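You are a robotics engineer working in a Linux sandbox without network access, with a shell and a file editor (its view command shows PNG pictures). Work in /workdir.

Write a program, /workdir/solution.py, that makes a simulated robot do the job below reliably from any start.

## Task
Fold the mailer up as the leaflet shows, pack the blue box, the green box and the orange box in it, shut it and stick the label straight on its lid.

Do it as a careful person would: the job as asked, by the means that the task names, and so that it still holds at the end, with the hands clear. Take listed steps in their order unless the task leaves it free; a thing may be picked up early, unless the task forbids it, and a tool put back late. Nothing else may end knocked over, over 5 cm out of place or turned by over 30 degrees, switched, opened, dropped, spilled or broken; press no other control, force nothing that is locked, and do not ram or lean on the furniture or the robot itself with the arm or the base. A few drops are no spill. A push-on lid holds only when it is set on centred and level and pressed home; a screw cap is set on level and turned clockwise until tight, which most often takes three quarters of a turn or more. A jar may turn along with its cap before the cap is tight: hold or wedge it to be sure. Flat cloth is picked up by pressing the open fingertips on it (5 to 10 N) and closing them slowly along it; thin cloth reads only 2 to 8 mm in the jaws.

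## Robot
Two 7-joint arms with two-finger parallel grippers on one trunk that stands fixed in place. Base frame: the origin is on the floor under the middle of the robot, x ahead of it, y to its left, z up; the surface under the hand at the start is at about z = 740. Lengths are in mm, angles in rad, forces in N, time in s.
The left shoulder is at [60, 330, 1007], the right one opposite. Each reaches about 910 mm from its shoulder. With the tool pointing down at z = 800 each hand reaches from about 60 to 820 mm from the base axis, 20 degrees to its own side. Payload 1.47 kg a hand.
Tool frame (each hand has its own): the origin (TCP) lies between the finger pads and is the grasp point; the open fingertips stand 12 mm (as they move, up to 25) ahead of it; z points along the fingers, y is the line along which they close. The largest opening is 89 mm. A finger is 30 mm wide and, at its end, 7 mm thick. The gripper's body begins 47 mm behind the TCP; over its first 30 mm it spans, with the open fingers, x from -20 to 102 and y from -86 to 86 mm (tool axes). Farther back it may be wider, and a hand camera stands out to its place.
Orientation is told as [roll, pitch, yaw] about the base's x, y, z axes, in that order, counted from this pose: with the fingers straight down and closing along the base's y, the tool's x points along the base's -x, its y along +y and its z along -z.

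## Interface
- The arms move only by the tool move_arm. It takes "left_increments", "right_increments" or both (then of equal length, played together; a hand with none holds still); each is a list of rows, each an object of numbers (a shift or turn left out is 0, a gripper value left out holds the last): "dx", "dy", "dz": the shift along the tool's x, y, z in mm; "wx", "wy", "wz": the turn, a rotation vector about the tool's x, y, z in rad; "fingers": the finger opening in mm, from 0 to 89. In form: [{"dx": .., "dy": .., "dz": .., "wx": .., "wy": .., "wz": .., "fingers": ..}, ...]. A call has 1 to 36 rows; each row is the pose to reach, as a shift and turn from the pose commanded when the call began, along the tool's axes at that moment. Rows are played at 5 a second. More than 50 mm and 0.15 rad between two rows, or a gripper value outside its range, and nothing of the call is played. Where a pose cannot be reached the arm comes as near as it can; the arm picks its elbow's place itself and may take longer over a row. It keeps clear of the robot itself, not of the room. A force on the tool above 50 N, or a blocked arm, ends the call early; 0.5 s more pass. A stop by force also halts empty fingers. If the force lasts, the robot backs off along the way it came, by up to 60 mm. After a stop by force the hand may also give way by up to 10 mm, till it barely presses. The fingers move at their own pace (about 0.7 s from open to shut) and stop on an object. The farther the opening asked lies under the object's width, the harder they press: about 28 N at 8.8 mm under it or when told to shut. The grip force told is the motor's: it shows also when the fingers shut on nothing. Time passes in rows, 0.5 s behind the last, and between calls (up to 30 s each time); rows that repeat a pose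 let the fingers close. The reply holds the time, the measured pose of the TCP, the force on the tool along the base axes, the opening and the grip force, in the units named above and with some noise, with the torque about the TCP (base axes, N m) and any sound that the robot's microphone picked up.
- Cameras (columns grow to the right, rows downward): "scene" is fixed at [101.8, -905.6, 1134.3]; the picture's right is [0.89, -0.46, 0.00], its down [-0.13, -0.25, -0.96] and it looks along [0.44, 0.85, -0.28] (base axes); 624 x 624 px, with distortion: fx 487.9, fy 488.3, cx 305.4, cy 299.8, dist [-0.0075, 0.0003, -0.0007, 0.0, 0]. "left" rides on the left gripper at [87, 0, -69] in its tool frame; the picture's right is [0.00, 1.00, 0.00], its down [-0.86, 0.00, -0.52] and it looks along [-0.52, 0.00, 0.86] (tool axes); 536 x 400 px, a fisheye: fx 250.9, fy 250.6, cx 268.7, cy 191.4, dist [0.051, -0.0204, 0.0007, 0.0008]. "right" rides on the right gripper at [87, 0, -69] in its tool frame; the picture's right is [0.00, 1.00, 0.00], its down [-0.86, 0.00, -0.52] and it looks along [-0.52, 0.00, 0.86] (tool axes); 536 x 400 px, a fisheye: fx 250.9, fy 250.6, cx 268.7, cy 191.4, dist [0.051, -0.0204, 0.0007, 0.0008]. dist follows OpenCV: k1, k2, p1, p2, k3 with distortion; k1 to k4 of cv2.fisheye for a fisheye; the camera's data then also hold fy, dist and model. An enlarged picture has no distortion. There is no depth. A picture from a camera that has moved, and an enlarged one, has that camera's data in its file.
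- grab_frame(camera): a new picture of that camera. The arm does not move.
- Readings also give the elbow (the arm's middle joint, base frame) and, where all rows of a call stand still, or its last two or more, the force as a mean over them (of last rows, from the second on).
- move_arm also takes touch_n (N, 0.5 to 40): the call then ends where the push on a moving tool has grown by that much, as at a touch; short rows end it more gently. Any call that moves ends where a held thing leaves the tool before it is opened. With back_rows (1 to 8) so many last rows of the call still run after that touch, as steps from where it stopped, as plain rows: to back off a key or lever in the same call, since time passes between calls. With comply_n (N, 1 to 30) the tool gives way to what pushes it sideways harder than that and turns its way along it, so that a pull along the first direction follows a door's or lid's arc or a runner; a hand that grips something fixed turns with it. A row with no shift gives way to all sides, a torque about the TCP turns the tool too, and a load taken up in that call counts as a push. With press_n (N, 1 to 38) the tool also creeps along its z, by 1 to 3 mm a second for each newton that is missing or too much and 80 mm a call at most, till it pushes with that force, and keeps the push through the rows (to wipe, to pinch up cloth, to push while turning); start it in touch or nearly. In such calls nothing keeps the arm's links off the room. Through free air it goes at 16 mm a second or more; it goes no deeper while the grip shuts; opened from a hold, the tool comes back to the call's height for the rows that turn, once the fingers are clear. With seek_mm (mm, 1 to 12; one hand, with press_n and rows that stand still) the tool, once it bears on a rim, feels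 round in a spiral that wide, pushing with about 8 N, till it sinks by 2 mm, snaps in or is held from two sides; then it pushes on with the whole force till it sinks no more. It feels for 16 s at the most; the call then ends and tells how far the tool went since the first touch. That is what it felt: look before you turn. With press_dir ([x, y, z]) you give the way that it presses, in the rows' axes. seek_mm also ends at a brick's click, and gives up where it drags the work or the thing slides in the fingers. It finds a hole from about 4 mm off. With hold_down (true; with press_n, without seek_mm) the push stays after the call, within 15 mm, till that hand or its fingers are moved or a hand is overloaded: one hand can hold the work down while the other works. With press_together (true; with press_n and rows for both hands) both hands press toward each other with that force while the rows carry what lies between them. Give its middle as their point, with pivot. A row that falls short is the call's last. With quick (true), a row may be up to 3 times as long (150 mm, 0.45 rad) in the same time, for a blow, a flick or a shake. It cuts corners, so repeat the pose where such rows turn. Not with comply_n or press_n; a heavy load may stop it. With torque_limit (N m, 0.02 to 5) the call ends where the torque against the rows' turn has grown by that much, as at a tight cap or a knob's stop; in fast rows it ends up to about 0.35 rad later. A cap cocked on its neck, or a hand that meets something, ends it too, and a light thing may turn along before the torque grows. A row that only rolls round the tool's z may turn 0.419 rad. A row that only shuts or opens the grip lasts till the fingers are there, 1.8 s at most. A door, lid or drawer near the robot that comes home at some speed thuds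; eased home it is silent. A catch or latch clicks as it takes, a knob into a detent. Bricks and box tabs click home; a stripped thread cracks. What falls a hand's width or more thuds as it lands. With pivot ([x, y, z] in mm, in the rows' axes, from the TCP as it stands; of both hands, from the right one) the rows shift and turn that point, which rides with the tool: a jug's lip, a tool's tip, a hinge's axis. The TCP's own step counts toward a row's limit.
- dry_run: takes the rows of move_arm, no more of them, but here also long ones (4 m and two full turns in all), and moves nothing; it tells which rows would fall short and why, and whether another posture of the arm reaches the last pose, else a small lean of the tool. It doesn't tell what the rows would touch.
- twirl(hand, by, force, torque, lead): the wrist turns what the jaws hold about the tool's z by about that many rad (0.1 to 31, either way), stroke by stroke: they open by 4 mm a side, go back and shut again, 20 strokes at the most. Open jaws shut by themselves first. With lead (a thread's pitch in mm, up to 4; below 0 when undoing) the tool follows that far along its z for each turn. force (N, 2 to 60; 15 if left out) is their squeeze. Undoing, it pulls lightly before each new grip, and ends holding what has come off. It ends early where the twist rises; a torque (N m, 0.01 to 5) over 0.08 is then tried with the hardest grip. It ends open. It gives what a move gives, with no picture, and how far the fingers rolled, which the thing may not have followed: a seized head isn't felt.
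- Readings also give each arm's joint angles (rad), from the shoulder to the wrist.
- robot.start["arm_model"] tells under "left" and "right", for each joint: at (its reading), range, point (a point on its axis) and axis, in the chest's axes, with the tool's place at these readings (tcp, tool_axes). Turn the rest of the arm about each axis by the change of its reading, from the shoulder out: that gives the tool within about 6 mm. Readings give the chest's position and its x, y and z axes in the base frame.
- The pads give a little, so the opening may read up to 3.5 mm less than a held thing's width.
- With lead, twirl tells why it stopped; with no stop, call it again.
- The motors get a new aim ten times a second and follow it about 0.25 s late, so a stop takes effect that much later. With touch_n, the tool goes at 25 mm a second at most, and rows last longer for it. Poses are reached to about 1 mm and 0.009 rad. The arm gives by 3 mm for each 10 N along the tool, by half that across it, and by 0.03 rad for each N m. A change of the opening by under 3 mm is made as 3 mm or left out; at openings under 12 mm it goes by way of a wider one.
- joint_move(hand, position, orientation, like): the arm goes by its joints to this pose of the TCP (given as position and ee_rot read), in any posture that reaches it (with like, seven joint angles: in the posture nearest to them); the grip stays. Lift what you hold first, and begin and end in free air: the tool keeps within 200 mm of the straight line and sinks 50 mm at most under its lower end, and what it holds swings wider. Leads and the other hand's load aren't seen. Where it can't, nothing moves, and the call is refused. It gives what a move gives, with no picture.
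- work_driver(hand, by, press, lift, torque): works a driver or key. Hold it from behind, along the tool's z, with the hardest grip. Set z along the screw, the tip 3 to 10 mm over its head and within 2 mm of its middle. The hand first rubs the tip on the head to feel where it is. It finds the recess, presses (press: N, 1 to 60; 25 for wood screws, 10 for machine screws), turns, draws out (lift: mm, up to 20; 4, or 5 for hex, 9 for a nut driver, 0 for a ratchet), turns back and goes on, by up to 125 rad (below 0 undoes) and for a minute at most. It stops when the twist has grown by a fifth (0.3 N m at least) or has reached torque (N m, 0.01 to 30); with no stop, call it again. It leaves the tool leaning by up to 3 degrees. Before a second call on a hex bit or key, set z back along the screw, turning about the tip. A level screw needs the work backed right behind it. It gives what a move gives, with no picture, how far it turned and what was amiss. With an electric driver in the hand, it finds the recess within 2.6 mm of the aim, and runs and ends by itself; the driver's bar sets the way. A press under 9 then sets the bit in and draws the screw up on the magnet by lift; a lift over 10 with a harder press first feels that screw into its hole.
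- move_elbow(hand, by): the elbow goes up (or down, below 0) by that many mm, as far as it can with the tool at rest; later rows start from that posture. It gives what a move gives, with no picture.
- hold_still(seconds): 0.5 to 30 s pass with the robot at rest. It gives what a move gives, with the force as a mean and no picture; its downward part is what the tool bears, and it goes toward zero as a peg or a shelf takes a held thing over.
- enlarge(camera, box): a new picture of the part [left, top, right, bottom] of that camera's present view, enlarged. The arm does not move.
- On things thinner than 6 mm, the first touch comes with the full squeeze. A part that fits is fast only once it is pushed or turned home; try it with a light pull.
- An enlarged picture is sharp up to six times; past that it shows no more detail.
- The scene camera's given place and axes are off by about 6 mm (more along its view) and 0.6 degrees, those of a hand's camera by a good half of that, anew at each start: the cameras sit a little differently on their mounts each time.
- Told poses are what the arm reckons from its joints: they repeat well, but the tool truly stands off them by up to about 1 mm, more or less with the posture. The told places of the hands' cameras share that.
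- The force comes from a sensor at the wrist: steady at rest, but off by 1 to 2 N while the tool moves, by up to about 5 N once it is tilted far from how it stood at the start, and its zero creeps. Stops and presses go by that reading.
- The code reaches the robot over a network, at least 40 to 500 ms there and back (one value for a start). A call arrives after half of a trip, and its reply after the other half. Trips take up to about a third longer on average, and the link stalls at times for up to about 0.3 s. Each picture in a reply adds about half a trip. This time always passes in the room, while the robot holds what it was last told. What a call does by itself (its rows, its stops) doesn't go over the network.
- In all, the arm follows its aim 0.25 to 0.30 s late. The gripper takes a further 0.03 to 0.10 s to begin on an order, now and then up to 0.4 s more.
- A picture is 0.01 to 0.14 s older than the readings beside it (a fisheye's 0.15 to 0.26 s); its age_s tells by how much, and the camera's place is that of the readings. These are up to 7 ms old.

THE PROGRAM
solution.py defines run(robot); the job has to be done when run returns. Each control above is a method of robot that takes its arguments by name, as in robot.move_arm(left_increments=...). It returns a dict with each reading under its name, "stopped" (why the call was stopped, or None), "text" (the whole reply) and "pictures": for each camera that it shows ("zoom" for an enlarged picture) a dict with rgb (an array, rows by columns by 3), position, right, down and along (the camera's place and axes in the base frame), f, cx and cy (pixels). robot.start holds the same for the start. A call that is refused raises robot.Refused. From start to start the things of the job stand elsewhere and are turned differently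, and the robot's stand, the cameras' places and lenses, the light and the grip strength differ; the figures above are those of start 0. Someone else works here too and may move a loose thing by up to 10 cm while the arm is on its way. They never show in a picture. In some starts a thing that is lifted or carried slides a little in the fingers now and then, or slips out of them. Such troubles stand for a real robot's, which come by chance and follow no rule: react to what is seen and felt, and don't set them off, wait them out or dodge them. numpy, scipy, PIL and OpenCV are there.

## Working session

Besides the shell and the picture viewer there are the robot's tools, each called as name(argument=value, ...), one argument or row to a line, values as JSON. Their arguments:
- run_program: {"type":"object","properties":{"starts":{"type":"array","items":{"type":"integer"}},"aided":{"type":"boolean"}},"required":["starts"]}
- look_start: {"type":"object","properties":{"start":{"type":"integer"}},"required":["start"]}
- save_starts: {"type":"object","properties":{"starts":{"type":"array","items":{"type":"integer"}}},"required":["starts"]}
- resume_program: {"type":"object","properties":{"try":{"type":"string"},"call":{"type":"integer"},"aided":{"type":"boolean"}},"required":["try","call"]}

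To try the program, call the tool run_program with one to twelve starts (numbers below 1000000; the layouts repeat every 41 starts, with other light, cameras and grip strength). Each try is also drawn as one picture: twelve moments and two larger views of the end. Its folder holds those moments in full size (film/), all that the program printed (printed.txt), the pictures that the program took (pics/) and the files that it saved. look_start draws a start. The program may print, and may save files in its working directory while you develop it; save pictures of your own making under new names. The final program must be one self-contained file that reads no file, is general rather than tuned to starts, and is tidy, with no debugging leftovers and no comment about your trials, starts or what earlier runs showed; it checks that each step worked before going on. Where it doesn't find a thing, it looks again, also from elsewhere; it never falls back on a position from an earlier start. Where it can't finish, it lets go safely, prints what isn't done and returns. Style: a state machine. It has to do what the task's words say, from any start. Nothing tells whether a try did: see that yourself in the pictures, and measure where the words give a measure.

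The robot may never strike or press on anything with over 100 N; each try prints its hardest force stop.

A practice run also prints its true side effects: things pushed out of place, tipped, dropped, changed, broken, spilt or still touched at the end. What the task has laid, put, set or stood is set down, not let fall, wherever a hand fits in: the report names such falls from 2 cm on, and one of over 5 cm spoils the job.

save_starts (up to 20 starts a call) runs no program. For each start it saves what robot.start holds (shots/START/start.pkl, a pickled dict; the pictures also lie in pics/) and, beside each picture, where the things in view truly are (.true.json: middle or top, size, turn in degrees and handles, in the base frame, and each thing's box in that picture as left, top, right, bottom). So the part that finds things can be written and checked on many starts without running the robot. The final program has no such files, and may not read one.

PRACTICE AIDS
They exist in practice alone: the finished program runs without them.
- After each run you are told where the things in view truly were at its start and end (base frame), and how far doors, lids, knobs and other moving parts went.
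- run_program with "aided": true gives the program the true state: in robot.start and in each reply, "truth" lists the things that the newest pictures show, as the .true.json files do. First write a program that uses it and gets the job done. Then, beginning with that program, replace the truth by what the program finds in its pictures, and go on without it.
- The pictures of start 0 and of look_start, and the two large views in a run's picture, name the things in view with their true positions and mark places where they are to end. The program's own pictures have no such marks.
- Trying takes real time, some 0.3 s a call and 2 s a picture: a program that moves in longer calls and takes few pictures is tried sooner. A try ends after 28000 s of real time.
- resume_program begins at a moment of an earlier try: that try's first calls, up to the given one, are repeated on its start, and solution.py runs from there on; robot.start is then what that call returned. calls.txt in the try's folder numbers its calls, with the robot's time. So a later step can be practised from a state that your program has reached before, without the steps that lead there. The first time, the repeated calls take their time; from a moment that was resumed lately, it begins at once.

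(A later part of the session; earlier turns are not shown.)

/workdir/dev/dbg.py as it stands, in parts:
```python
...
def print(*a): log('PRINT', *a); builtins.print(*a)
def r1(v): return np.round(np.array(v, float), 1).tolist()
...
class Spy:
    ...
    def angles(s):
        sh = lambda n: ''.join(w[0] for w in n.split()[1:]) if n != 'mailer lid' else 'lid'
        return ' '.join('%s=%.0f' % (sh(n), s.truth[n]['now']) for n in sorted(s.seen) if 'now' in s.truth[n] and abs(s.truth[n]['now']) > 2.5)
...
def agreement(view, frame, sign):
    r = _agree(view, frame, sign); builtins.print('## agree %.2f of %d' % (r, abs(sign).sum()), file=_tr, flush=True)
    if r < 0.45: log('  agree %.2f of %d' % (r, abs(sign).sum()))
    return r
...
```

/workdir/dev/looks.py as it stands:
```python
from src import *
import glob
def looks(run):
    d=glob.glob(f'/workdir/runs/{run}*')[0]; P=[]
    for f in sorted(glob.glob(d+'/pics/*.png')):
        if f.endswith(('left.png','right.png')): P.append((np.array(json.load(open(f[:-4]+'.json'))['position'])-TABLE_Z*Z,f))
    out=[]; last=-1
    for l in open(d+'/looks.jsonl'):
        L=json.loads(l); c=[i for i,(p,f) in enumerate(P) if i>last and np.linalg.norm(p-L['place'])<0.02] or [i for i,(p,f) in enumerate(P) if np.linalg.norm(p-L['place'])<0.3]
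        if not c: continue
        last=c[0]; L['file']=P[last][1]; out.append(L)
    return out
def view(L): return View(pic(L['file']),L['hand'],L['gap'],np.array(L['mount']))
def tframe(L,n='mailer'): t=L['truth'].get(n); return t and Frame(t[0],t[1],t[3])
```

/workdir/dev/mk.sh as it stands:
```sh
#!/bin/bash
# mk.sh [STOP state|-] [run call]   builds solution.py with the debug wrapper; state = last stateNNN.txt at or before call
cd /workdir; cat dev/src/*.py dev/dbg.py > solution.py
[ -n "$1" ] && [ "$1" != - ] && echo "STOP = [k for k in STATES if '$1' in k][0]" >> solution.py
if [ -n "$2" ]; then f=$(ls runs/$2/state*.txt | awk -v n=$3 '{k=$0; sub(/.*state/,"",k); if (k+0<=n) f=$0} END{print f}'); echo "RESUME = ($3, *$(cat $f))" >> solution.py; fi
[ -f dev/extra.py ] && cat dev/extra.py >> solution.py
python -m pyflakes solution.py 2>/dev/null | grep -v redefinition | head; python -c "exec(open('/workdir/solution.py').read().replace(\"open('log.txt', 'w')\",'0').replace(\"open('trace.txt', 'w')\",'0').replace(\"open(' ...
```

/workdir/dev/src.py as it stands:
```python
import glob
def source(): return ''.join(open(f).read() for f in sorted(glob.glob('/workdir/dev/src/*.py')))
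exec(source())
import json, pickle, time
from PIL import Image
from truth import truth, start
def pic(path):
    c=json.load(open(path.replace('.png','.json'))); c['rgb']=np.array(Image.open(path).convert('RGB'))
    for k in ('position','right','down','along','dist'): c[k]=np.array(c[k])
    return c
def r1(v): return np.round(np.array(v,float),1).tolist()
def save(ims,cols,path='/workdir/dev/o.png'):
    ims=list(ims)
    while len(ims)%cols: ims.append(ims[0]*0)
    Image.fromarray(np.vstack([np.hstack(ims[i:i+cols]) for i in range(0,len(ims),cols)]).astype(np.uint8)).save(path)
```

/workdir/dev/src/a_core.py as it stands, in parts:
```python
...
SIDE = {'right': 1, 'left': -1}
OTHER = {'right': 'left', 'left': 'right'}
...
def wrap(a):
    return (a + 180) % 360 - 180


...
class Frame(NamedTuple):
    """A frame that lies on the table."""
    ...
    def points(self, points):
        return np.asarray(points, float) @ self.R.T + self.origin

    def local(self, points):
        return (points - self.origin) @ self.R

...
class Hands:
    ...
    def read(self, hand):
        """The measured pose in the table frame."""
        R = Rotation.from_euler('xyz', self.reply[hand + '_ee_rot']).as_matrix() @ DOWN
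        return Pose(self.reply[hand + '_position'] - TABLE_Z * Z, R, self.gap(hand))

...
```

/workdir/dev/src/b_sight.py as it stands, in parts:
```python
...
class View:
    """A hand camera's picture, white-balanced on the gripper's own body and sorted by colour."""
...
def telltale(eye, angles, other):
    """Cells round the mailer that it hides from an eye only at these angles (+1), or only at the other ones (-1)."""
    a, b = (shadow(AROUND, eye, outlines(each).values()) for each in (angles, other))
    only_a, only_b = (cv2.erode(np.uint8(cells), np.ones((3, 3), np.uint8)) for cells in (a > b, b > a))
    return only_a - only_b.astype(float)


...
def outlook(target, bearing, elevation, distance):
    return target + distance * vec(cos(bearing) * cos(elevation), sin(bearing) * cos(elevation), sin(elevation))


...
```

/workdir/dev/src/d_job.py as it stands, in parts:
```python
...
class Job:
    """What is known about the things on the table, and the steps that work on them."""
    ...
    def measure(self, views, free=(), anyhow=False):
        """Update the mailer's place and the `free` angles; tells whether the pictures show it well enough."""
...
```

```bash
cd /workdir/dev && ls ../runs/065_start4/pics/*left.png ../runs/065_start4/state*; cat > t20.py <<'E'
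from looks import *
class F:
    start={**start(4)}
d='/workdir/runs/065_start4'
_,st=eval(open(sorted(glob.glob(d+'/state*.txt'))[-2]).read())
f=sorted(glob.glob(d+'/pics/*left.png'))[-1]; print(f, st['angles'])
v=View(pic(f),'left',89,np.array(st['mounts']['left'])); job=Job(F); job.mailer=Frame(*st['mailer']); job.angles=dict(st['angles']); job.angles.update(lid=0,tuck=52); t=Frame(461,29,-91); t0=time.time()
ok=job.measure([v]); print(ok,r1([*t.local(job.mailer.origin)[:2],wrap(job.mailer.yaw-t.yaw)]),'%.1fs'%(time.time()-t0),end=' ')
eye=job.mailer.local(v.place)
for k,a in (('tuck',10),('right wing',0),('left wing',0),('lid',91),('lid',0)):
    if abs(job.angles.get(k,0)-a)>20: s=telltale(eye,job.angles,{**job.angles,k:a}); print(k,a,'%.2f/%d'%(agreement(v,job.mailer,s),abs(s).sum()),end='; ')
print()
M=Frame(460,30,-90); base={**job.angles}
for name,old,new in (('tuck',{'tuck':10,'right wing':0,'left wing':0},{'tuck':52}),('rw',{'right wing':0,'left wing':0},{'right wing':93}),('lw',{'left wing':0},{'left wing':93}),('shut',{'lid':53,'tuck':46},{'lid':91,'tuck':88}),('shut',{'lid':76,'tuck':95},{'lid':91,'tuck':88})):
    for hand in OTHER: print(name,hand,[int(abs(telltale(M.local(outlook(M.points((0,20,30)),180+SIDE[hand]*b,e,400)),{**base,**old,**new},{**base,**old})).sum()) for b in (30,70,110) for e in (60,42)])
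M=Frame(410,100,-90)
for name,old,new in (('front',{},{'front':86}),('tuck',{'front':86},{'tuck':59}),('rbe',{'front':86,'tuck':59},{'right back ear':90}),('rfe',{'front':86,'tuck':59,'right back ear':90,'left back ear':90},{'right front ear':90})):
    for hand in OTHER: print(name,hand,[int(abs(telltale(M.local(outlook(M.points((0,20,30)),180+SIDE[hand]*b,e,400)),{**old,**new},{**old})).sum()) for b in (30,70,110) for e in (60,42)])
E
OMP_NUM_THREADS=1 python t20.py
```

```text
../runs/065_start4/pics/545_left.png
../runs/065_start4/state478.txt
../runs/065_start4/state486.txt
/workdir/runs/065_start4/pics/545_left.png {'front': 89.0, 'tuck': 55.0, 'right back ear': 90.0, 'left back ear': 90.0, 'right front ear': 90.0, 'left front ear': 90.0, 'right outer': 90.0, 'right top': 90.0, 'right inner': 90.0, 'back': 90.0, 'lid': 0.0, 'left outer': 90.0, 'left top': 90.0, 'left inner': 90.0, 'right wing': 92.0, 'left wing': 92.0}
True [0.4, -0.2, 0.1] 0.4s tuck 10 0.95/706; right wing 0 0.99/118; left wing 0 0.99/85; lid 91 0.97/1156; 
tuck right [1673, 0, 694, 365, 629, 417]
tuck left [1674, 0, 683, 355, 630, 421]
rw right [214, 641, 81, 240, 1, 2]
rw left [147, 263, 121, 386, 3, 8]
lw right [140, 261, 120, 390, 2, 10]
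lw left [208, 632, 81, 245, 1, 2]
shut right [104, 329, 551, 942, 868, 1538]
shut left [101, 324, 551, 950, 863, 1533]
shut right [0, 7, 1, 35, 1, 84]
shut left [0, 7, 1, 34, 1, 82]
front right [636, 635, 526, 628, 261, 140]
front left [627, 626, 526, 629, 262, 145]
tuck right [178, 483, 118, 285, 26, 71]
tuck left [175, 483, 115, 284, 24, 74]
rbe right [77, 79, 68, 68, 68, 68]
rbe left [23, 25, 0, 47, 0, 23]
rfe right [0, 0, 0, 0, 30, 51]
rfe left [0, 0, 0, 0, 9, 11]
```

```bash
cd /workdir && dev/mk.sh
```

```text
(no output)
```

run_program(
  starts=[0,1,2,3,5,6,7,8,9,10,21,24],
  aided=true,
)

```text
start 0: the program ran to its end; ended at 1371 s after 631 calls; force stops 0; side effects: none; picture: runs/066_start0/film.png
truly, at the start (base frame, mm): mailer middle [548.0, 49.0, 741.0], turned -75.0 degrees; blue box middle [349.0, 196.0, 748.0], turned -137.0 degrees; mailer inside top [551.0, 50.0, 743.0], turned -75.0 degrees; green box middle [393.0, 336.0, 748.0], turned 143.0 degrees; orange box middle [633.0, 289.0, 748.0], turned -100.0 degrees; label middle [330.0, -302.0, 800.0], turned -73.0 degrees; mailer right front ear middle [495.0, -82.0, 741.0], turned to -0.0 degrees (shut 90.0, open 0.0); mailer right outer wall middle [582.0, -75.0, 741.0], turned to -0.0 degrees (shut 90.0, open 0.0); mailer front wall middle [464.0, 26.0, 741.0], turned to 0.0 degrees (shut 90.0, open 0.0); mailer right wall top middle [592.0, -113.0, 741.0], turned to -0.0 degrees (shut 90.0, open 0.0); label feeder middle [376.0, -288.0, 775.0], turned -73.0 degrees; mailer right inner wall middle [602.0, -149.0, 741.0], turned to -0.0 degrees (shut 90.0, open 0.0); mailer left inner wall middle [493.0, 248.0, 741.0], turned to -0.0 degrees (shut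 90.0, open 0.0); mailer right back ear middle [660.0, -37.0, 741.0], turned to 0.0 degrees (shut 90.0, open 0.0); mailer left wall top middle [503.0, 211.0, 741.0], turned to -0.0 degrees (shut 90.0, open 0.0); mailer left front ear middle [435.0, 135.0, 741.0], turned to -0.0 degrees (shut 90.0, open 0.0)
truly, at the end (base frame, mm): mailer middle [459.0, 26.0, 741.0], turned -90.0 degrees; label middle [458.0, 5.0, 812.0], turned -91.0 degrees; label feeder middle [376.0, -288.0, 775.0], turned -73.0 degrees; mailer left wall top middle [459.0, 116.0, 813.0], turned to 88.4 degrees (shut 90.0, open 0.0)
truly, parts that move: mailer right front ear turns from 90 (shut) to 0 (open) degrees: -0 at the start, -8.2 to 158.2 on the way, 89.5 at the end; mailer right outer wall turns from 90 (shut) to 0 (open) degrees: -0 at the start, -0 to 90.4 on the way, 89.6 at the end; mailer front wall turns from 90 (shut) to 0 (open) degrees: 0 at the start, 0 to 139.1 on the way, 89.3 at the end; mailer right wall top turns from 90 (shut) to 0 (open) degrees: -0 at the start, -0 to 86 on the way, 83.7 at the end; mailer right inner wall turns from 90 (shut) to 0 (open) degrees: -0 at the start, -0 to 110.6 on the way, 95.7 at the end; mailer left inner wall turns from 90 (shut) to 0 (open) degrees: -0 at the start, -0 to 109.4 on the way, 91.1 at the end; mailer right back ear turns from 90 (shut) to 0 (open) degrees: 0 at the start, 0 to 164.8 on the way, 89.5 at the end; mailer left wall top turns from 90 (shut) to 0 (open) degrees: -0 at the start, -0.1 to 91.7 on the way, 88.4 at the end
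Trying to make room: the fingers have missed the green box.

start 1: the program ran to its end; ended at 1145 s after 554 calls; force stops 0; side effects: none; picture: runs/066_start1/film.png
truly, at the start (base frame, mm): mailer middle [494.0, -115.0, 741.0], turned -33.0 degrees; blue box middle [450.0, 351.0, 748.0], turned 19.0 degrees; mailer inside top [496.0, -112.0, 743.0], turned -33.0 degrees; green box middle [568.0, 275.0, 748.0], turned 18.0 degrees; orange box middle [408.0, 198.0, 748.0], turned -169.0 degrees; label middle [446.0, -440.0, 800.0], turned -70.0 degrees; mailer left lid wing middle [496.0, 87.0, 741.0], turned to 0.0 degrees (shut 90.0, open 0.0); mailer left back ear middle [445.0, 18.0, 741.0], turned to 0.0 degrees (shut 90.0, open 0.0); mailer front wall middle [447.0, -188.0, 741.0], turned to 0.0 degrees (shut 90.0, open 0.0); mailer left front ear middle [353.0, -126.0, 741.0], turned to -0.0 degrees (shut 90.0, open 0.0); mailer lid middle [587.0, 30.0, 741.0], turned to -0.0 degrees (shut 90.0, open 0.0); mailer left inner wall middle [321.0, -4.0, 741.0], turned to -0.0 degrees (shut 90.0, open 0.0); mailer left wall top middle [353.0, -25.0, 741.0], turned to -0.0 degrees (shut 90.0, open 0.0); mailer tuck flap middle [631.0, 98.0, 741.0], turned to -0.0 degrees (shut 90.0, open 0.0); mailer left outer wall middle [386.0, -46.0, 741.0], turned to -0.0 degrees (shut 90.0, open 0.0); mailer back wall middle [541.0, -42.0, 741.0], turned to -0.0 degrees (shut 90.0, open 0.0)
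truly, at the end (base frame, mm): mailer middle [409.0, 86.0, 741.0], turned -91.0 degrees; blue box middle [599.0, 370.0, 748.0], turned -180.0 degrees; mailer inside top [413.0, 86.0, 743.0], turned -91.0 degrees; green box middle [597.0, 300.0, 748.0], turned 0.0 degrees; orange box middle [708.0, 300.0, 748.0], turned 0.0 degrees; label middle [446.0, -440.0, 800.0], turned -70.0 degrees; mailer tuck flap middle [457.0, 84.0, 944.0], turned to 5.9 degrees (shut 90.0, open 0.0); mailer right lid wing middle [458.0, -24.0, 862.0], turned to 0.3 degrees (shut 90.0, open 0.0); mailer left lid wing middle [463.0, 192.0, 862.0], turned to 0.3 degrees (shut 90.0, open 0.0); mailer lid middle [461.0, 84.0, 862.0], turned to 0.4 degrees (shut 90.0, open 0.0); mailer right wall top middle [407.0, -4.0, 813.0], turned to 86.1 degrees (shut 90.0, open 0.0); mailer left wall top middle [411.0, 176.0, 812.0], turned to 94.0 degrees (shut 90.0, open 0.0); mailer right inner wall middle [407.0, -1.0, 778.0], turned to 93.3 degrees (shut 90.0, open 0.0); mailer right outer wall middle [407.0, -8.0, 777.0], turned to 89.6 degrees (shut 90.0, open 0.0); mailer right back ear middle [435.0, -5.0, 776.0], turned to 89.5 degrees (shut 90.0, open 0.0); mailer left inner wall middle [411.0, 172.0, 777.0], turned to 85.4 degrees (shut 90.0, open 0.0)
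truly, parts that move: mailer left lid wing turns from 90 (shut) to 0 (open) degrees: 0 at the start, 0 to 0.5 on the way, 0.3 at the end; mailer left back ear turns from 90 (shut) to 0 (open) degrees: 0 at the start, 0 to 167.3 on the way, 89.5 at the end; mailer front wall turns from 90 (shut) to 0 (open) degrees: 0 at the start, 0 to 140.2 on the way, 89.7 at the end; mailer left front ear turns from 90 (shut) to 0 (open) degrees: -0 at the start, -10.5 to 161.2 on the way, 89.5 at the end; mailer lid turns from 90 (shut) to 0 (open) degrees: -0 at the start, -0 to 5 on the way, 0.4 at the end; mailer left inner wall turns from 90 (shut) to 0 (open) degrees: -0 at the start, -0.1 to 100.6 on the way, 85.4 at the end; mailer left wall top turns from 90 (shut) to 0 (open) degrees: -0 at the start, -0.1 to 94.8 on the way, 94 at the end; mailer tuck flap turns from 90 (shut) to 0 (open) degrees: -0 at the start, -35.7 to 115.9 on the way, 5.9 at the end
Trying to lock the left side: the left tab has not clicked home.
Trying to lock the left side: the left tab has not clicked home.
Trying to lock the left side: the left tab has not clicked home.
Trying to lock the left side: the left tab has not clicked home.
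Not done: lock the left side, slide the tray out, pack the blue box, pack the green box, pack the orange box, fold in the tuck flap, fold in the right wing, fold in the left wing, shut the lid, stick the label on, inspect the label.

start 2: the program ran to its end; ended at 1436 s after 624 calls; force stops 0; side effects: none; picture: runs/066_start2/film.png
truly, at the start (base frame, mm): mailer middle [397.0, 21.0, 741.0], turned -94.0 degrees; blue box middle [382.0, 446.0, 748.0], turned 178.0 degrees; mailer inside top [401.0, 20.0, 743.0], turned -94.0 degrees; green box middle [332.0, 324.0, 748.0], turned 17.0 degrees; orange box middle [476.0, 324.0, 748.0], turned 42.0 degrees; label middle [483.0, -234.0, 800.0], turned -122.0 degrees; mailer back wall middle [484.0, 15.0, 741.0], turned to -0.0 degrees (shut 90.0, open 0.0); mailer right back ear middle [474.0, -98.0, 741.0], turned to 0.0 degrees (shut 90.0, open 0.0); mailer right outer wall middle [388.0, -108.0, 741.0], turned to -0.0 degrees (shut 90.0, open 0.0); mailer lid middle [569.0, 9.0, 741.0], turned to -0.0 degrees (shut 90.0, open 0.0); mailer right lid wing middle [560.0, -99.0, 741.0], turned to 0.0 degrees (shut 90.0, open 0.0); mailer right wall top middle [385.0, -147.0, 741.0], turned to -0.0 degrees (shut 90.0, open 0.0); mailer front wall middle [310.0, 27.0, 741.0], turned to 0.0 degrees (shut 90.0, open 0.0); mailer left back ear middle [490.0, 127.0, 741.0], turned to 0.0 degrees (shut 90.0, open 0.0); mailer right front ear middle [303.0, -86.0, 741.0], turned to -0.0 degrees (shut 90.0, open 0.0); mailer right inner wall middle [382.0, -184.0, 741.0], turned to -0.0 degrees (shut 90.0, open 0.0)
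truly, at the end (base frame, mm): mailer middle [457.0, 28.0, 741.0], turned -91.0 degrees; label middle [456.0, 8.0, 812.0], turned -92.0 degrees; label feeder middle [524.0, -259.0, 775.0], turned -122.0 degrees; mailer left wall top middle [459.0, 119.0, 813.0], turned to 86.3 degrees (shut 90.0, open 0.0)
truly, parts that move: mailer back wall turns from 90 (shut) to 0 (open) degrees: -0 at the start, -0.1 to 91.1 on the way, 91.1 at the end; mailer right back ear turns from 90 (shut) to 0 (open) degrees: 0 at the start, 0 to 166.7 on the way, 89.5 at the end; mailer right outer wall turns from 90 (shut) to 0 (open) degrees: -0 at the start, -0 to 90.4 on the way, 89.6 at the end; mailer lid turns from 90 (shut) to 0 (open) degrees: -0 at the start, -4.2 to 91.5 on the way, 91.5 at the end; mailer right lid wing turns from 90 (shut) to 0 (open) degrees: 0 at the start, 0 to 166.6 on the way, 94.7 at the end; mailer right wall top turns from 90 (shut) to 0 (open) degrees: -0 at the start, -0 to 87.2 on the way, 86.9 at the end; mailer front wall turns from 90 (shut) to 0 (open) degrees: 0 at the start, 0 to 138.3 on the way, 89.3 at the end; mailer left back ear turns from 90 (shut) to 0 (open) degrees: 0 at the start, 0 to 166.9 on the way, 89.5 at the end

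start 3: the program ran to its end; ended at 1362 s after 659 calls; force stops 0; side effects: none; picture: runs/066_start3/film.png
truly, at the start (base frame, mm): mailer middle [378.0, -86.0, 741.0], turned -112.0 degrees; blue box middle [590.0, 234.0, 748.0], turned -171.0 degrees; mailer inside top [382.0, -87.0, 743.0], turned -112.0 degrees; green box middle [375.0, 220.0, 748.0], turned -152.0 degrees; orange box middle [395.0, 314.0, 748.0], turned 23.0 degrees; label middle [566.0, -365.0, 800.0], turned -68.0 degrees; mailer back wall middle [459.0, -118.0, 741.0], turned to -0.0 degrees (shut 90.0, open 0.0); mailer lid middle [538.0, -150.0, 741.0], turned to -0.0 degrees (shut 90.0, open 0.0); mailer right back ear middle [416.0, -222.0, 741.0], turned to 0.0 degrees (shut 90.0, open 0.0); mailer left inner wall middle [455.0, 105.0, 741.0], turned to -0.0 degrees (shut 90.0, open 0.0); mailer left back ear middle [500.0, -13.0, 741.0], turned to 0.0 degrees (shut 90.0, open 0.0); mailer right lid wing middle [497.0, -250.0, 741.0], turned to 0.0 degrees (shut 90.0, open 0.0); mailer right outer wall middle [330.0, -206.0, 741.0], turned to -0.0 degrees (shut 90.0, open 0.0); mailer left wall top middle [441.0, 70.0, 741.0], turned to -0.0 degrees (shut 90.0, open 0.0); mailer left lid wing middle [578.0, -50.0, 741.0], turned to 0.0 degrees (shut 90.0, open 0.0); mailer left outer wall middle [426.0, 34.0, 741.0], turned to -0.0 degrees (shut 90.0, open 0.0)
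truly, at the end (base frame, mm): mailer middle [457.0, 32.0, 741.0], turned -90.0 degrees; label middle [457.0, 13.0, 812.0], turned -91.0 degrees; label feeder middle [611.0, -347.0, 775.0], turned -68.0 degrees; mailer left wall top middle [457.0, 123.0, 812.0], turned to 91.9 degrees (shut 90.0, open 0.0)
truly, parts that move: mailer back wall turns from 90 (shut) to 0 (open) degrees: -0 at the start, -0.1 to 91.1 on the way, 91.1 at the end; mailer lid turns from 90 (shut) to 0 (open) degrees: -0 at the start, -4.6 to 91.5 on the way, 91.5 at the end; mailer right back ear turns from 90 (shut) to 0 (open) degrees: 0 at the start, 0 to 166 on the way, 89.5 at the end; mailer left inner wall turns from 90 (shut) to 0 (open) degrees: -0 at the start, -0 to 107.6 on the way, 87.5 at the end; mailer left back ear turns from 90 (shut) to 0 (open) degrees: 0 at the start, 0 to 164.9 on the way, 89.5 at the end; mailer right lid wing turns from 90 (shut) to 0 (open) degrees: 0 at the start, 0 to 164.4 on the way, 93 at the end; mailer right outer wall turns from 90 (shut) to 0 (open) degrees: -0 at the start, -0 to 90.4 on the way, 89.6 at the end; mailer left wall top turns from 90 (shut) to 0 (open) degrees: -0 at the start, -0 to 94.1 on the way, 91.9 at the end
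Trying to make room: the fingers have missed the orange box.
Trying to fold the front wall and the tuck flap: the left hand cannot reach.

start 5: the program ran to its end; ended at 1679 s after 660 calls; force stops 0; side effects: none; picture: runs/066_start5/film.png
truly, at the start (base frame, mm): mailer middle [449.0, -124.0, 742.0], turned 123.0 degrees; blue box middle [398.0, 158.0, 748.0], turned 171.0 degrees; mailer inside top [445.0, -126.0, 743.0], turned 123.0 degrees; green box middle [636.0, 221.0, 748.0], turned -16.0 degrees; orange box middle [622.0, 297.0, 748.0], turned -177.0 degrees; label middle [476.0, -427.0, 800.0], turned -60.0 degrees; mailer back wall middle [376.0, -171.0, 742.0], turned to -0.0 degrees (shut 90.0, open 0.0); mailer right front ear middle [459.0, 17.0, 742.0], turned to -0.0 degrees (shut 90.0, open 0.0); mailer right inner wall middle [337.0, 49.0, 742.0], turned to -0.0 degrees (shut 90.0, open 0.0); mailer left back ear middle [438.0, -265.0, 742.0], turned to 0.0 degrees (shut 90.0, open 0.0); mailer right wall top middle [357.0, 17.0, 742.0], turned to -0.0 degrees (shut 90.0, open 0.0); mailer left outer wall middle [519.0, -232.0, 742.0], turned to 0.1 degrees (shut 90.0, open 0.0); mailer lid middle [304.0, -218.0, 742.0], turned to 0.0 degrees (shut 90.0, open 0.0); mailer right outer wall middle [378.0, -16.0, 742.0], turned to 0.0 degrees (shut 90.0, open 0.0); mailer left lid wing middle [364.0, -308.0, 742.0], turned to -0.0 degrees (shut 90.0, open 0.0); mailer left wall top middle [540.0, -264.0, 742.0], turned to -0.0 degrees (shut 90.0, open 0.0)
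truly, at the end (base frame, mm): mailer middle [458.0, 28.0, 741.0], turned -90.0 degrees; label middle [457.0, 9.0, 812.0], turned -91.0 degrees; label feeder middle [519.0, -403.0, 775.0], turned -60.0 degrees; mailer left wall top middle [457.0, 118.0, 813.0], turned to 87.7 degrees (shut 90.0, open 0.0)
truly, parts that move: mailer back wall turns from 90 (shut) to 0 (open) degrees: -0 at the start, -0.1 to 91.1 on the way, 91.1 at the end; mailer right front ear turns from 90 (shut) to 0 (open) degrees: -0 at the start, -5.7 to 160.7 on the way, 89.5 at the end; mailer right inner wall turns from 90 (shut) to 0 (open) degrees: -0 at the start, -0 to 110.5 on the way, 100.3 at the end; mailer left back ear turns from 90 (shut) to 0 (open) degrees: 0 at the start, 0 to 166.9 on the way, 89.5 at the end; mailer right wall top turns from 90 (shut) to 0 (open) degrees: -0 at the start, -0 to 82.3 on the way, 79 at the end; mailer left outer wall turns from 90 (shut) to 0 (open) degrees: 0.1 at the start, 0 to 90.3 on the way, 89.6 at the end; mailer lid turns from 90 (shut) to 0 (open) degrees: 0 at the start, -4.3 to 91.5 on the way, 91.5 at the end; mailer right outer wall turns from 90 (shut) to 0 (open) degrees: 0 at the start, 0 to 90.4 on the way, 89.7 at the end
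Trying to fold the front wall and the tuck flap: the left hand cannot reach.
Trying to fold the front wall and the tuck flap: the left hand cannot reach.
Not done: the label does not lie straight in its place.

start 6: the program ran to its end; ended at 1306 s after 615 calls; force stops 0; side effects: none; picture: runs/066_start6/film.png
truly, at the start (base frame, mm): mailer middle [423.0, -71.0, 741.0], turned -83.0 degrees; blue box middle [543.0, 157.0, 748.0], turned 137.0 degrees; mailer inside top [427.0, -71.0, 743.0], turned -83.0 degrees; green box middle [502.0, 334.0, 748.0], turned 44.0 degrees; orange box middle [321.0, 227.0, 748.0], turned 80.0 degrees; label middle [359.0, -365.0, 800.0], turned -116.0 degrees; mailer right outer wall middle [439.0, -200.0, 741.0], turned to -0.0 degrees (shut 90.0, open 0.0); mailer right wall top middle [443.0, -238.0, 741.0], turned to -0.0 degrees (shut 90.0, open 0.0); mailer right back ear middle [522.0, -173.0, 741.0], turned to 0.0 degrees (shut 90.0, open 0.0); mailer right front ear middle [352.0, -194.0, 741.0], turned to -0.0 degrees (shut 90.0, open 0.0); mailer right inner wall middle [448.0, -276.0, 741.0], turned to -0.0 degrees (shut 90.0, open 0.0); mailer back wall middle [510.0, -61.0, 741.0], turned to -0.0 degrees (shut 90.0, open 0.0); mailer front wall middle [337.0, -82.0, 741.0], turned to 0.0 degrees (shut 90.0, open 0.0); mailer left inner wall middle [398.0, 133.0, 741.0], turned to -0.0 degrees (shut 90.0, open 0.0); mailer right lid wing middle [607.0, -158.0, 741.0], turned to 0.0 degrees (shut 90.0, open 0.0); mailer lid middle [594.0, -51.0, 741.0], turned to -0.0 degrees (shut 90.0, open 0.0)
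truly, at the end (base frame, mm): mailer middle [459.0, 30.0, 741.0], turned -90.0 degrees; label middle [458.0, 10.0, 812.0], turned -91.0 degrees; label feeder middle [403.0, -386.0, 775.0], turned -116.0 degrees; mailer left wall top middle [459.0, 120.0, 813.0], turned to 89.2 degrees (shut 90.0, open 0.0)
truly, parts that move: mailer right outer wall turns from 90 (shut) to 0 (open) degrees: -0 at the start, -0 to 90.5 on the way, 89.6 at the end; mailer right wall top turns from 90 (shut) to 0 (open) degrees: -0 at the start, -0.1 to 84.6 on the way, 84.2 at the end; mailer right back ear turns from 90 (shut) to 0 (open) degrees: 0 at the start, 0 to 167.1 on the way, 89.5 at the end; mailer right front ear turns from 90 (shut) to 0 (open) degrees: -0 at the start, -7.6 to 160 on the way, 89.5 at the end; mailer right inner wall turns from 90 (shut) to 0 (open) degrees: -0 at the start, -0.1 to 110 on the way, 95.2 at the end; mailer back wall turns from 90 (shut) to 0 (open) degrees: -0 at the start, -0.1 to 91.1 on the way, 91.1 at the end; mailer front wall turns from 90 (shut) to 0 (open) degrees: 0 at the start, 0 to 138.8 on the way, 89.3 at the end; mailer left inner wall turns from 90 (shut) to 0 (open) degrees: -0 at the start, -0 to 109.5 on the way, 90.2 at the end

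start 7: the program ran to its end; ended at 1415 s after 644 calls; force stops 0; side effects: none; picture: runs/066_start7/film.png
truly, at the start (base frame, mm): mailer middle [430.0, 51.0, 741.0], turned 165.0 degrees; blue box middle [561.0, 340.0, 748.0], turned 50.0 degrees; mailer inside top [429.0, 47.0, 743.0], turned 165.0 degrees; green box middle [400.0, 296.0, 748.0], turned -100.0 degrees; orange box middle [299.0, 283.0, 748.0], turned -79.0 degrees; label middle [525.0, -218.0, 800.0], turned -110.0 degrees; mailer front wall middle [452.0, 135.0, 741.0], turned to 0.0 degrees (shut 90.0, open 0.0); mailer right front ear middle [342.0, 163.0, 741.0], turned to -0.0 degrees (shut 90.0, open 0.0); mailer back wall middle [407.0, -33.0, 741.0], turned to -0.0 degrees (shut 90.0, open 0.0); mailer lid middle [386.0, -116.0, 741.0], turned to -0.0 degrees (shut 90.0, open 0.0); mailer left front ear middle [560.0, 105.0, 741.0], turned to -0.0 degrees (shut 90.0, open 0.0); mailer right back ear middle [299.0, -3.0, 741.0], turned to 0.0 degrees (shut 90.0, open 0.0); mailer right lid wing middle [281.0, -87.0, 741.0], turned to 0.0 degrees (shut 90.0, open 0.0); mailer left back ear middle [517.0, -60.0, 741.0], turned to 0.0 degrees (shut 90.0, open 0.0); mailer right outer wall middle [305.0, 84.0, 741.0], turned to -0.0 degrees (shut 90.0, open 0.0); mailer left lid wing middle [491.0, -142.0, 741.0], turned to 0.0 degrees (shut 90.0, open 0.0)
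truly, at the end (base frame, mm): mailer middle [459.0, 29.0, 741.0], turned -90.0 degrees; label middle [460.0, 8.0, 812.0], turned -92.0 degrees; mailer left wall top middle [460.0, 119.0, 813.0], turned to 88.8 degrees (shut 90.0, open 0.0); label feeder middle [570.0, -235.0, 775.0], turned -110.0 degrees
truly, parts that move: mailer front wall turns from 90 (shut) to 0 (open) degrees: 0 at the start, 0 to 139.1 on the way, 89.3 at the end; mailer right front ear turns from 90 (shut) to 0 (open) degrees: -0 at the start, -8.3 to 158.1 on the way, 89.5 at the end; mailer back wall turns from 90 (shut) to 0 (open) degrees: -0 at the start, -0.1 to 91.1 on the way, 91.1 at the end; mailer lid turns from 90 (shut) to 0 (open) degrees: -0 at the start, -4.5 to 91.5 on the way, 91.5 at the end; mailer left front ear turns from 90 (shut) to 0 (open) degrees: -0 at the start, -8.3 to 158.3 on the way, 89.5 at the end; mailer right back ear turns from 90 (shut) to 0 (open) degrees: 0 at the start, 0 to 167.5 on the way, 89.5 at the end; mailer right lid wing turns from 90 (shut) to 0 (open) degrees: 0 at the start, 0 to 166.4 on the way, 94.4 at the end; mailer left back ear turns from 90 (shut) to 0 (open) degrees: 0 at the start, 0 to 166.4 on the way, 89.5 at the end
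Trying to lock the left side: the fingers have missed the side wall.

start 8: the program ran to its end; ended at 1742 s after 786 calls; force stops 0; side effects: none; picture: runs/066_start8/film.png
truly, at the start (base frame, mm): mailer middle [334.0, -147.0, 741.0], turned -108.0 degrees; blue box middle [331.0, 158.0, 748.0], turned 38.0 degrees; mailer inside top [337.0, -148.0, 743.0], turned -108.0 degrees; green box middle [454.0, 163.0, 748.0], turned 168.0 degrees; orange box middle [554.0, 38.0, 748.0], turned 145.0 degrees; label middle [493.0, -439.0, 800.0], turned -75.0 degrees; mailer left inner wall middle [397.0, 49.0, 741.0], turned to -0.0 degrees (shut 90.0, open 0.0); mailer left wall top middle [385.0, 13.0, 741.0], turned to -0.0 degrees (shut 90.0, open 0.0); mailer right back ear middle [380.0, -280.0, 741.0], turned to 0.0 degrees (shut 90.0, open 0.0); mailer left outer wall middle [373.0, -24.0, 741.0], turned to -0.0 degrees (shut 90.0, open 0.0); mailer back wall middle [416.0, -173.0, 741.0], turned to -0.0 degrees (shut 90.0, open 0.0); mailer right lid wing middle [464.0, -302.0, 741.0], turned to 0.0 degrees (shut 90.0, open 0.0); mailer right outer wall middle [294.0, -269.0, 741.0], turned to -0.0 degrees (shut 90.0, open 0.0); mailer right wall top middle [282.0, -306.0, 741.0], turned to -0.0 degrees (shut 90.0, open 0.0); mailer left back ear middle [449.0, -66.0, 741.0], turned to 0.0 degrees (shut 90.0, open 0.0); mailer lid middle [498.0, -200.0, 741.0], turned to -0.0 degrees (shut 90.0, open 0.0)
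truly, at the end (base frame, mm): mailer middle [460.0, 33.0, 741.0], turned -90.0 degrees; label middle [588.0, 40.0, 740.0], turned -21.0 degrees; mailer right wall top middle [460.0, -57.0, 813.0], turned to 86.7 degrees (shut 90.0, open 0.0); mailer lid middle [460.0, 33.0, 810.0], turned to 91.5 degrees (shut 90.0, open 0.0); mailer right lid wing middle [462.0, -47.0, 784.0], turned to 94.1 degrees (shut 90.0, open 0.0); mailer right inner wall middle [460.0, -54.0, 778.0], turned to 92.7 degrees (shut 90.0, open 0.0); mailer back wall middle [511.0, 32.0, 777.0], turned to 91.1 degrees (shut 90.0, open 0.0); mailer right outer wall middle [460.0, -61.0, 777.0], turned to 89.6 degrees (shut 90.0, open 0.0); mailer left wall top middle [461.0, 123.0, 813.0], turned to 89.8 degrees (shut 90.0, open 0.0); mailer right front ear middle [430.0, -57.0, 776.0], turned to 89.5 degrees (shut 90.0, open 0.0); mailer tuck flap middle [411.0, 33.0, 776.0], turned to 88.1 degrees (shut 90.0, open 0.0); mailer front wall middle [408.0, 33.0, 777.0], turned to 89.3 degrees (shut 90.0, open 0.0); mailer left lid wing middle [463.0, 112.0, 784.0], turned to 95.2 degrees (shut 90.0, open 0.0); mailer left inner wall middle [461.0, 119.0, 778.0], turned to 89.6 degrees (shut 90.0, open 0.0); mailer left outer wall middle [461.0, 126.0, 777.0], turned to 89.6 degrees (shut 90.0, open 0.0)
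truly, parts that move: mailer left inner wall turns from 90 (shut) to 0 (open) degrees: -0 at the start, -0 to 111.6 on the way, 89.6 at the end; mailer left wall top turns from 90 (shut) to 0 (open) degrees: -0 at the start, -0 to 92.1 on the way, 89.8 at the end; mailer right back ear turns from 90 (shut) to 0 (open) degrees: 0 at the start, 0 to 166.6 on the way, 89.8 at the end; mailer left outer wall turns from 90 (shut) to 0 (open) degrees: -0 at the start, -0 to 90.4 on the way, 89.6 at the end; mailer back wall turns from 90 (shut) to 0 (open) degrees: -0 at the start, -0.1 to 91.1 on the way, 91.1 at the end; mailer right lid wing turns from 90 (shut) to 0 (open) degrees: 0 at the start, 0 to 165.4 on the way, 94.1 at the end; mailer right outer wall turns from 90 (shut) to 0 (open) degrees: -0 at the start, -0 to 90.4 on the way, 89.6 at the end; mailer right wall top turns from 90 (shut) to 0 (open) degrees: -0 at the start, -0 to 90.4 on the way, 86.7 at the end
Trying to stick the label on: the right hand cannot reach.
Trying to stick the label on: the label does not show.
Trying to stick the label on: the right hand cannot reach.
Trying to stick the label on: the right hand cannot reach.
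Not done: stick the label on, inspect the label.

start 9: the program ran to its end; ended at 1233 s after 546 calls; force stops 0; side effects: none; picture: runs/066_start9/film.png
truly, at the start (base frame, mm): mailer middle [439.0, -26.0, 741.0], turned -113.0 degrees; blue box middle [356.0, 183.0, 748.0], turned -140.0 degrees; mailer inside top [443.0, -27.0, 743.0], turned -113.0 degrees; green box middle [515.0, 335.0, 748.0], turned 142.0 degrees; orange box middle [618.0, 203.0, 748.0], turned 63.0 degrees; label middle [600.0, -429.0, 800.0], turned -125.0 degrees; mailer left front ear middle [405.0, 112.0, 741.0], turned to -0.0 degrees (shut 90.0, open 0.0); mailer left wall top middle [505.0, 129.0, 741.0], turned to -0.0 degrees (shut 90.0, open 0.0); mailer left inner wall middle [520.0, 164.0, 741.0], turned to -0.0 degrees (shut 90.0, open 0.0); mailer left outer wall middle [490.0, 93.0, 741.0], turned to -0.0 degrees (shut 90.0, open 0.0); mailer front wall middle [360.0, 8.0, 741.0], turned to 0.0 degrees (shut 90.0, open 0.0); mailer right outer wall middle [389.0, -144.0, 741.0], turned to -0.0 degrees (shut 90.0, open 0.0); mailer left back ear middle [562.0, 45.0, 741.0], turned to 0.0 degrees (shut 90.0, open 0.0); mailer right front ear middle [317.0, -96.0, 741.0], turned to -0.0 degrees (shut 90.0, open 0.0); mailer right wall top middle [374.0, -180.0, 741.0], turned to -0.0 degrees (shut 90.0, open 0.0); mailer right back ear middle [474.0, -163.0, 741.0], turned to 0.0 degrees (shut 90.0, open 0.0)
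truly, at the end (base frame, mm): mailer middle [410.0, 92.0, 741.0], turned -90.0 degrees; blue box middle [719.0, 299.0, 748.0], turned 0.0 degrees; mailer inside top [414.0, 92.0, 743.0], turned -90.0 degrees; green box middle [598.0, 351.0, 748.0], turned 180.0 degrees; orange box middle [619.0, 280.0, 748.0], turned 0.0 degrees; label middle [600.0, -429.0, 800.0], turned -125.0 degrees; mailer tuck flap middle [458.0, 93.0, 944.0], turned to 5.9 degrees (shut 90.0, open 0.0); mailer right lid wing middle [462.0, -16.0, 862.0], turned to 0.3 degrees (shut 90.0, open 0.0); mailer left lid wing middle [461.0, 201.0, 862.0], turned to 0.1 degrees (shut 90.0, open 0.0); mailer lid middle [462.0, 93.0, 862.0], turned to 0.4 degrees (shut 90.0, open 0.0); mailer right wall top middle [410.0, 2.0, 813.0], turned to 85.5 degrees (shut 90.0, open 0.0); mailer left wall top middle [409.0, 182.0, 812.0], turned to 93.4 degrees (shut 90.0, open 0.0); mailer right inner wall middle [410.0, 6.0, 778.0], turned to 93.9 degrees (shut 90.0, open 0.0); mailer left inner wall middle [409.0, 179.0, 777.0], turned to 86.0 degrees (shut 90.0, open 0.0); mailer right outer wall middle [410.0, -1.0, 777.0], turned to 89.6 degrees (shut 90.0, open 0.0); mailer left outer wall middle [409.0, 186.0, 777.0], turned to 89.6 degrees (shut 90.0, open 0.0)
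truly, parts that move: mailer left front ear turns from 90 (shut) to 0 (open) degrees: -0 at the start, -10.3 to 158.2 on the way, 89.5 at the end; mailer left wall top turns from 90 (shut) to 0 (open) degrees: -0 at the start, -0 to 94.9 on the way, 93.4 at the end; mailer left inner wall turns from 90 (shut) to 0 (open) degrees: -0 at the start, -0 to 110.1 on the way, 86 at the end; mailer left outer wall turns from 90 (shut) to 0 (open) degrees: -0 at the start, -0 to 90.4 on the way, 89.6 at the end; mailer front wall turns from 90 (shut) to 0 (open) degrees: 0 at the start, 0 to 140.1 on the way, 89.7 at the end; mailer right outer wall turns from 90 (shut) to 0 (open) degrees: -0 at the start, -0 to 90.4 on the way, 89.6 at the end; mailer left back ear turns from 90 (shut) to 0 (open) degrees: 0 at the start, 0 to 167.4 on the way, 89.6 at the end; mailer right front ear turns from 90 (shut) to 0 (open) degrees: -0 at the start, -10.3 to 159.5 on the way, 89.5 at the end
Trying to lock the left side: the fingers have missed the side wall.
Trying to lock the left side: the left tab has not clicked home.
Trying to lock the left side: the left tab has not clicked home.
Trying to lock the left side: the left tab has not clicked home.
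Not done: lock the left side, slide the tray out, pack the blue box, pack the green box, pack the orange box, fold in the tuck flap, fold in the right wing, fold in the left wing, shut the lid, stick the label on, inspect the label.

start 10: the program ran to its end; ended at 1284 s after 612 calls; force stops 0; side effects: none; picture: runs/066_start10/film.png
truly, at the start (base frame, mm): mailer middle [642.0, 75.0, 741.0], turned 108.0 degrees; blue box middle [419.0, 326.0, 748.0], turned 165.0 degrees; mailer inside top [639.0, 74.0, 743.0], turned 108.0 degrees; green box middle [641.0, 370.0, 748.0], turned 149.0 degrees; orange box middle [459.0, 226.0, 748.0], turned -106.0 degrees; label middle [436.0, -304.0, 800.0], turned -122.0 degrees; mailer left lid wing middle [512.0, -80.0, 741.0], turned to 0.0 degrees (shut 90.0, open 0.0); mailer tuck flap middle [401.0, -3.0, 741.0], turned to -0.0 degrees (shut 90.0, open 0.0); mailer lid middle [478.0, 22.0, 741.0], turned to -0.0 degrees (shut 90.0, open 0.0); mailer left back ear middle [596.0, -58.0, 741.0], turned to 0.0 degrees (shut 90.0, open 0.0); mailer back wall middle [560.0, 49.0, 741.0], turned to -0.0 degrees (shut 90.0, open 0.0); label feeder middle [478.0, -330.0, 775.0], turned -122.0 degrees; mailer right lid wing middle [446.0, 125.0, 741.0], turned to 0.0 degrees (shut 90.0, open 0.0); mailer left outer wall middle [682.0, -47.0, 741.0], turned to -0.0 degrees (shut 90.0, open 0.0); mailer left wall top middle [694.0, -84.0, 741.0], turned to -0.0 degrees (shut 90.0, open 0.0); mailer left inner wall middle [706.0, -121.0, 741.0], turned to -0.0 degrees (shut 90.0, open 0.0)
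truly, at the end (base frame, mm): mailer middle [462.0, 29.0, 741.0], turned -90.0 degrees; label middle [464.0, 9.0, 812.0], turned -91.0 degrees; label feeder middle [478.0, -330.0, 775.0], turned -122.0 degrees; mailer left wall top middle [462.0, 119.0, 813.0], turned to 86.6 degrees (shut 90.0, open 0.0)
truly, parts that move: mailer left lid wing turns from 90 (shut) to 0 (open) degrees: 0 at the start, 0 to 167 on the way, 93 at the end; mailer tuck flap turns from 90 (shut) to 0 (open) degrees: -0 at the start, -36 to 116.2 on the way, 88.1 at the end; mailer lid turns from 90 (shut) to 0 (open) degrees: -0 at the start, -4.9 to 91.5 on the way, 91.5 at the end; mailer left back ear turns from 90 (shut) to 0 (open) degrees: 0 at the start, 0 to 167.2 on the way, 89.5 at the end; mailer back wall turns from 90 (shut) to 0 (open) degrees: -0 at the start, -0.1 to 91.1 on the way, 91.1 at the end; mailer right lid wing turns from 90 (shut) to 0 (open) degrees: 0 at the start, 0 to 164.9 on the way, 93.5 at the end; mailer left outer wall turns from 90 (shut) to 0 (open) degrees: -0 at the start, -0 to 90.3 on the way, 89.6 at the end; mailer left wall top turns from 90 (shut) to 0 (open) degrees: -0 at the start, -0 to 89.5 on the way, 86.6 at the end
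Trying to pack the blue box: the fingers have missed the blue box.

start 21: the program ran to its end; ended at 1300 s after 625 calls; force stops 0; side effects: none; picture: runs/066_start21/film.png
truly, at the start (base frame, mm): mailer middle [416.0, -112.0, 741.0], turned -47.0 degrees; blue box middle [472.0, 352.0, 748.0], turned -2.0 degrees; mailer inside top [419.0, -109.0, 743.0], turned -47.0 degrees; green box middle [419.0, 200.0, 748.0], turned 15.0 degrees; orange box middle [285.0, 176.0, 748.0], turned 37.0 degrees; label middle [290.0, -414.0, 800.0], turned -105.0 degrees; mailer right outer wall middle [504.0, -207.0, 741.0], turned to -0.0 degrees (shut 90.0, open 0.0); mailer front wall middle [352.0, -171.0, 741.0], turned to 0.0 degrees (shut 90.0, open 0.0); mailer back wall middle [480.0, -53.0, 741.0], turned to -0.0 degrees (shut 90.0, open 0.0); mailer right front ear middle [430.0, -253.0, 741.0], turned to -0.0 degrees (shut 90.0, open 0.0); mailer right back ear middle [555.0, -137.0, 741.0], turned to 0.0 degrees (shut 90.0, open 0.0); mailer right wall top middle [530.0, -236.0, 741.0], turned to -0.0 degrees (shut 90.0, open 0.0); mailer right inner wall middle [556.0, -263.0, 741.0], turned to -0.0 degrees (shut 90.0, open 0.0); mailer left lid wing middle [469.0, 84.0, 741.0], turned to 0.0 degrees (shut 90.0, open 0.0); mailer left outer wall middle [329.0, -17.0, 741.0], turned to -0.0 degrees (shut 90.0, open 0.0); mailer left front ear middle [277.0, -87.0, 741.0], turned to -0.0 degrees (shut 90.0, open 0.0)
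truly, at the end (base frame, mm): mailer middle [456.0, 29.0, 741.0], turned -90.0 degrees; label middle [455.0, 10.0, 812.0], turned -91.0 degrees; label feeder middle [336.0, -427.0, 775.0], turned -105.0 degrees; mailer left wall top middle [456.0, 120.0, 812.0], turned to 92.5 degrees (shut 90.0, open 0.0)
truly, parts that move: mailer right outer wall turns from 90 (shut) to 0 (open) degrees: -0 at the start, -0 to 90.4 on the way, 89.6 at the end; mailer front wall turns from 90 (shut) to 0 (open) degrees: 0 at the start, 0 to 141 on the way, 89.3 at the end; mailer back wall turns from 90 (shut) to 0 (open) degrees: -0 at the start, -0.1 to 91.1 on the way, 91.1 at the end; mailer right front ear turns from 90 (shut) to 0 (open) degrees: -0 at the start, -12.2 to 162.1 on the way, 89.5 at the end; mailer right back ear turns from 90 (shut) to 0 (open) degrees: 0 at the start, 0 to 167.4 on the way, 89.5 at the end; mailer right wall top turns from 90 (shut) to 0 (open) degrees: -0 at the start, -0 to 90.4 on the way, 87.5 at the end; mailer right inner wall turns from 90 (shut) to 0 (open) degrees: -0 at the start, -0 to 110.9 on the way, 91.9 at the end; mailer left lid wing turns from 90 (shut) to 0 (open) degrees: 0 at the start, 0 to 166.2 on the way, 94.1 at the end
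Trying to make room: the orange box has slipped from the fingers.

start 24: the program ran to its end; ended at 1594 s after 706 calls; force stops 0; side effects: none; picture: runs/066_start24/film.png
truly, at the start (base frame, mm): mailer middle [512.0, -38.0, 741.0], turned -94.0 degrees; blue box middle [344.0, 173.0, 748.0], turned 12.0 degrees; mailer inside top [516.0, -38.0, 743.0], turned -94.0 degrees; green box middle [465.0, 342.0, 748.0], turned -123.0 degrees; orange box middle [356.0, 269.0, 748.0], turned 78.0 degrees; label middle [268.0, -373.0, 800.0], turned -120.0 degrees; mailer right front ear middle [418.0, -144.0, 741.0], turned to -0.0 degrees (shut 90.0, open 0.0); mailer right outer wall middle [503.0, -166.0, 741.0], turned to -0.0 degrees (shut 90.0, open 0.0); mailer right wall top middle [500.0, -205.0, 741.0], turned to -0.0 degrees (shut 90.0, open 0.0); mailer right inner wall middle [497.0, -243.0, 741.0], turned to -0.0 degrees (shut 90.0, open 0.0); mailer front wall middle [426.0, -31.0, 741.0], turned to 0.0 degrees (shut 90.0, open 0.0); mailer right back ear middle [589.0, -156.0, 741.0], turned to 0.0 degrees (shut 90.0, open 0.0); mailer left front ear middle [435.0, 81.0, 741.0], turned to -0.0 degrees (shut 90.0, open 0.0); mailer left inner wall middle [527.0, 167.0, 741.0], turned to -0.0 degrees (shut 90.0, open 0.0); mailer left wall top middle [525.0, 130.0, 741.0], turned to -0.0 degrees (shut 90.0, open 0.0); mailer back wall middle [599.0, -44.0, 741.0], turned to -0.0 degrees (shut 90.0, open 0.0)
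truly, at the end (base frame, mm): mailer middle [471.0, 38.0, 741.0], turned -93.0 degrees; green box middle [474.0, 92.0, 751.0], turned -4.0 degrees; orange box middle [471.0, 39.0, 751.0], turned 176.0 degrees; label middle [481.0, 18.0, 842.0], turned -95.0 degrees; label feeder middle [310.0, -398.0, 775.0], turned -120.0 degrees; mailer left wall top middle [476.0, 128.0, 813.0], turned to 88.5 degrees (shut 90.0, open 0.0); mailer left lid wing middle [470.0, 119.0, 819.0], turned to 94.0 degrees (shut 90.0, open 0.0)
truly, parts that move: mailer right front ear turns from 90 (shut) to 0 (open) degrees: -0 at the start, -7.7 to 157.5 on the way, 89.5 at the end; mailer right outer wall turns from 90 (shut) to 0 (open) degrees: -0 at the start, -0 to 90.4 on the way, 89.6 at the end; mailer right wall top turns from 90 (shut) to 0 (open) degrees: -0 at the start, -0 to 94.5 on the way, 93.3 at the end; mailer right inner wall turns from 90 (shut) to 0 (open) degrees: -0 at the start, -0 to 109.7 on the way, 86.1 at the end; mailer front wall turns from 90 (shut) to 0 (open) degrees: 0 at the start, 0 to 138.8 on the way, 90.9 at the end; mailer right back ear turns from 90 (shut) to 0 (open) degrees: 0 at the start, 0 to 167.5 on the way, 89.5 at the end; mailer left front ear turns from 90 (shut) to 0 (open) degrees: -0 at the start, -7.7 to 159.5 on the way, 89.5 at the end; mailer left inner wall turns from 90 (shut) to 0 (open) degrees: -0 at the start, -0 to 110.1 on the way, 90.9 at the end
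Trying to shut the lid: the fold has not taken.
Trying to shut the lid: the fold has not taken.
Not done: the label does not lie straight in its place.
```

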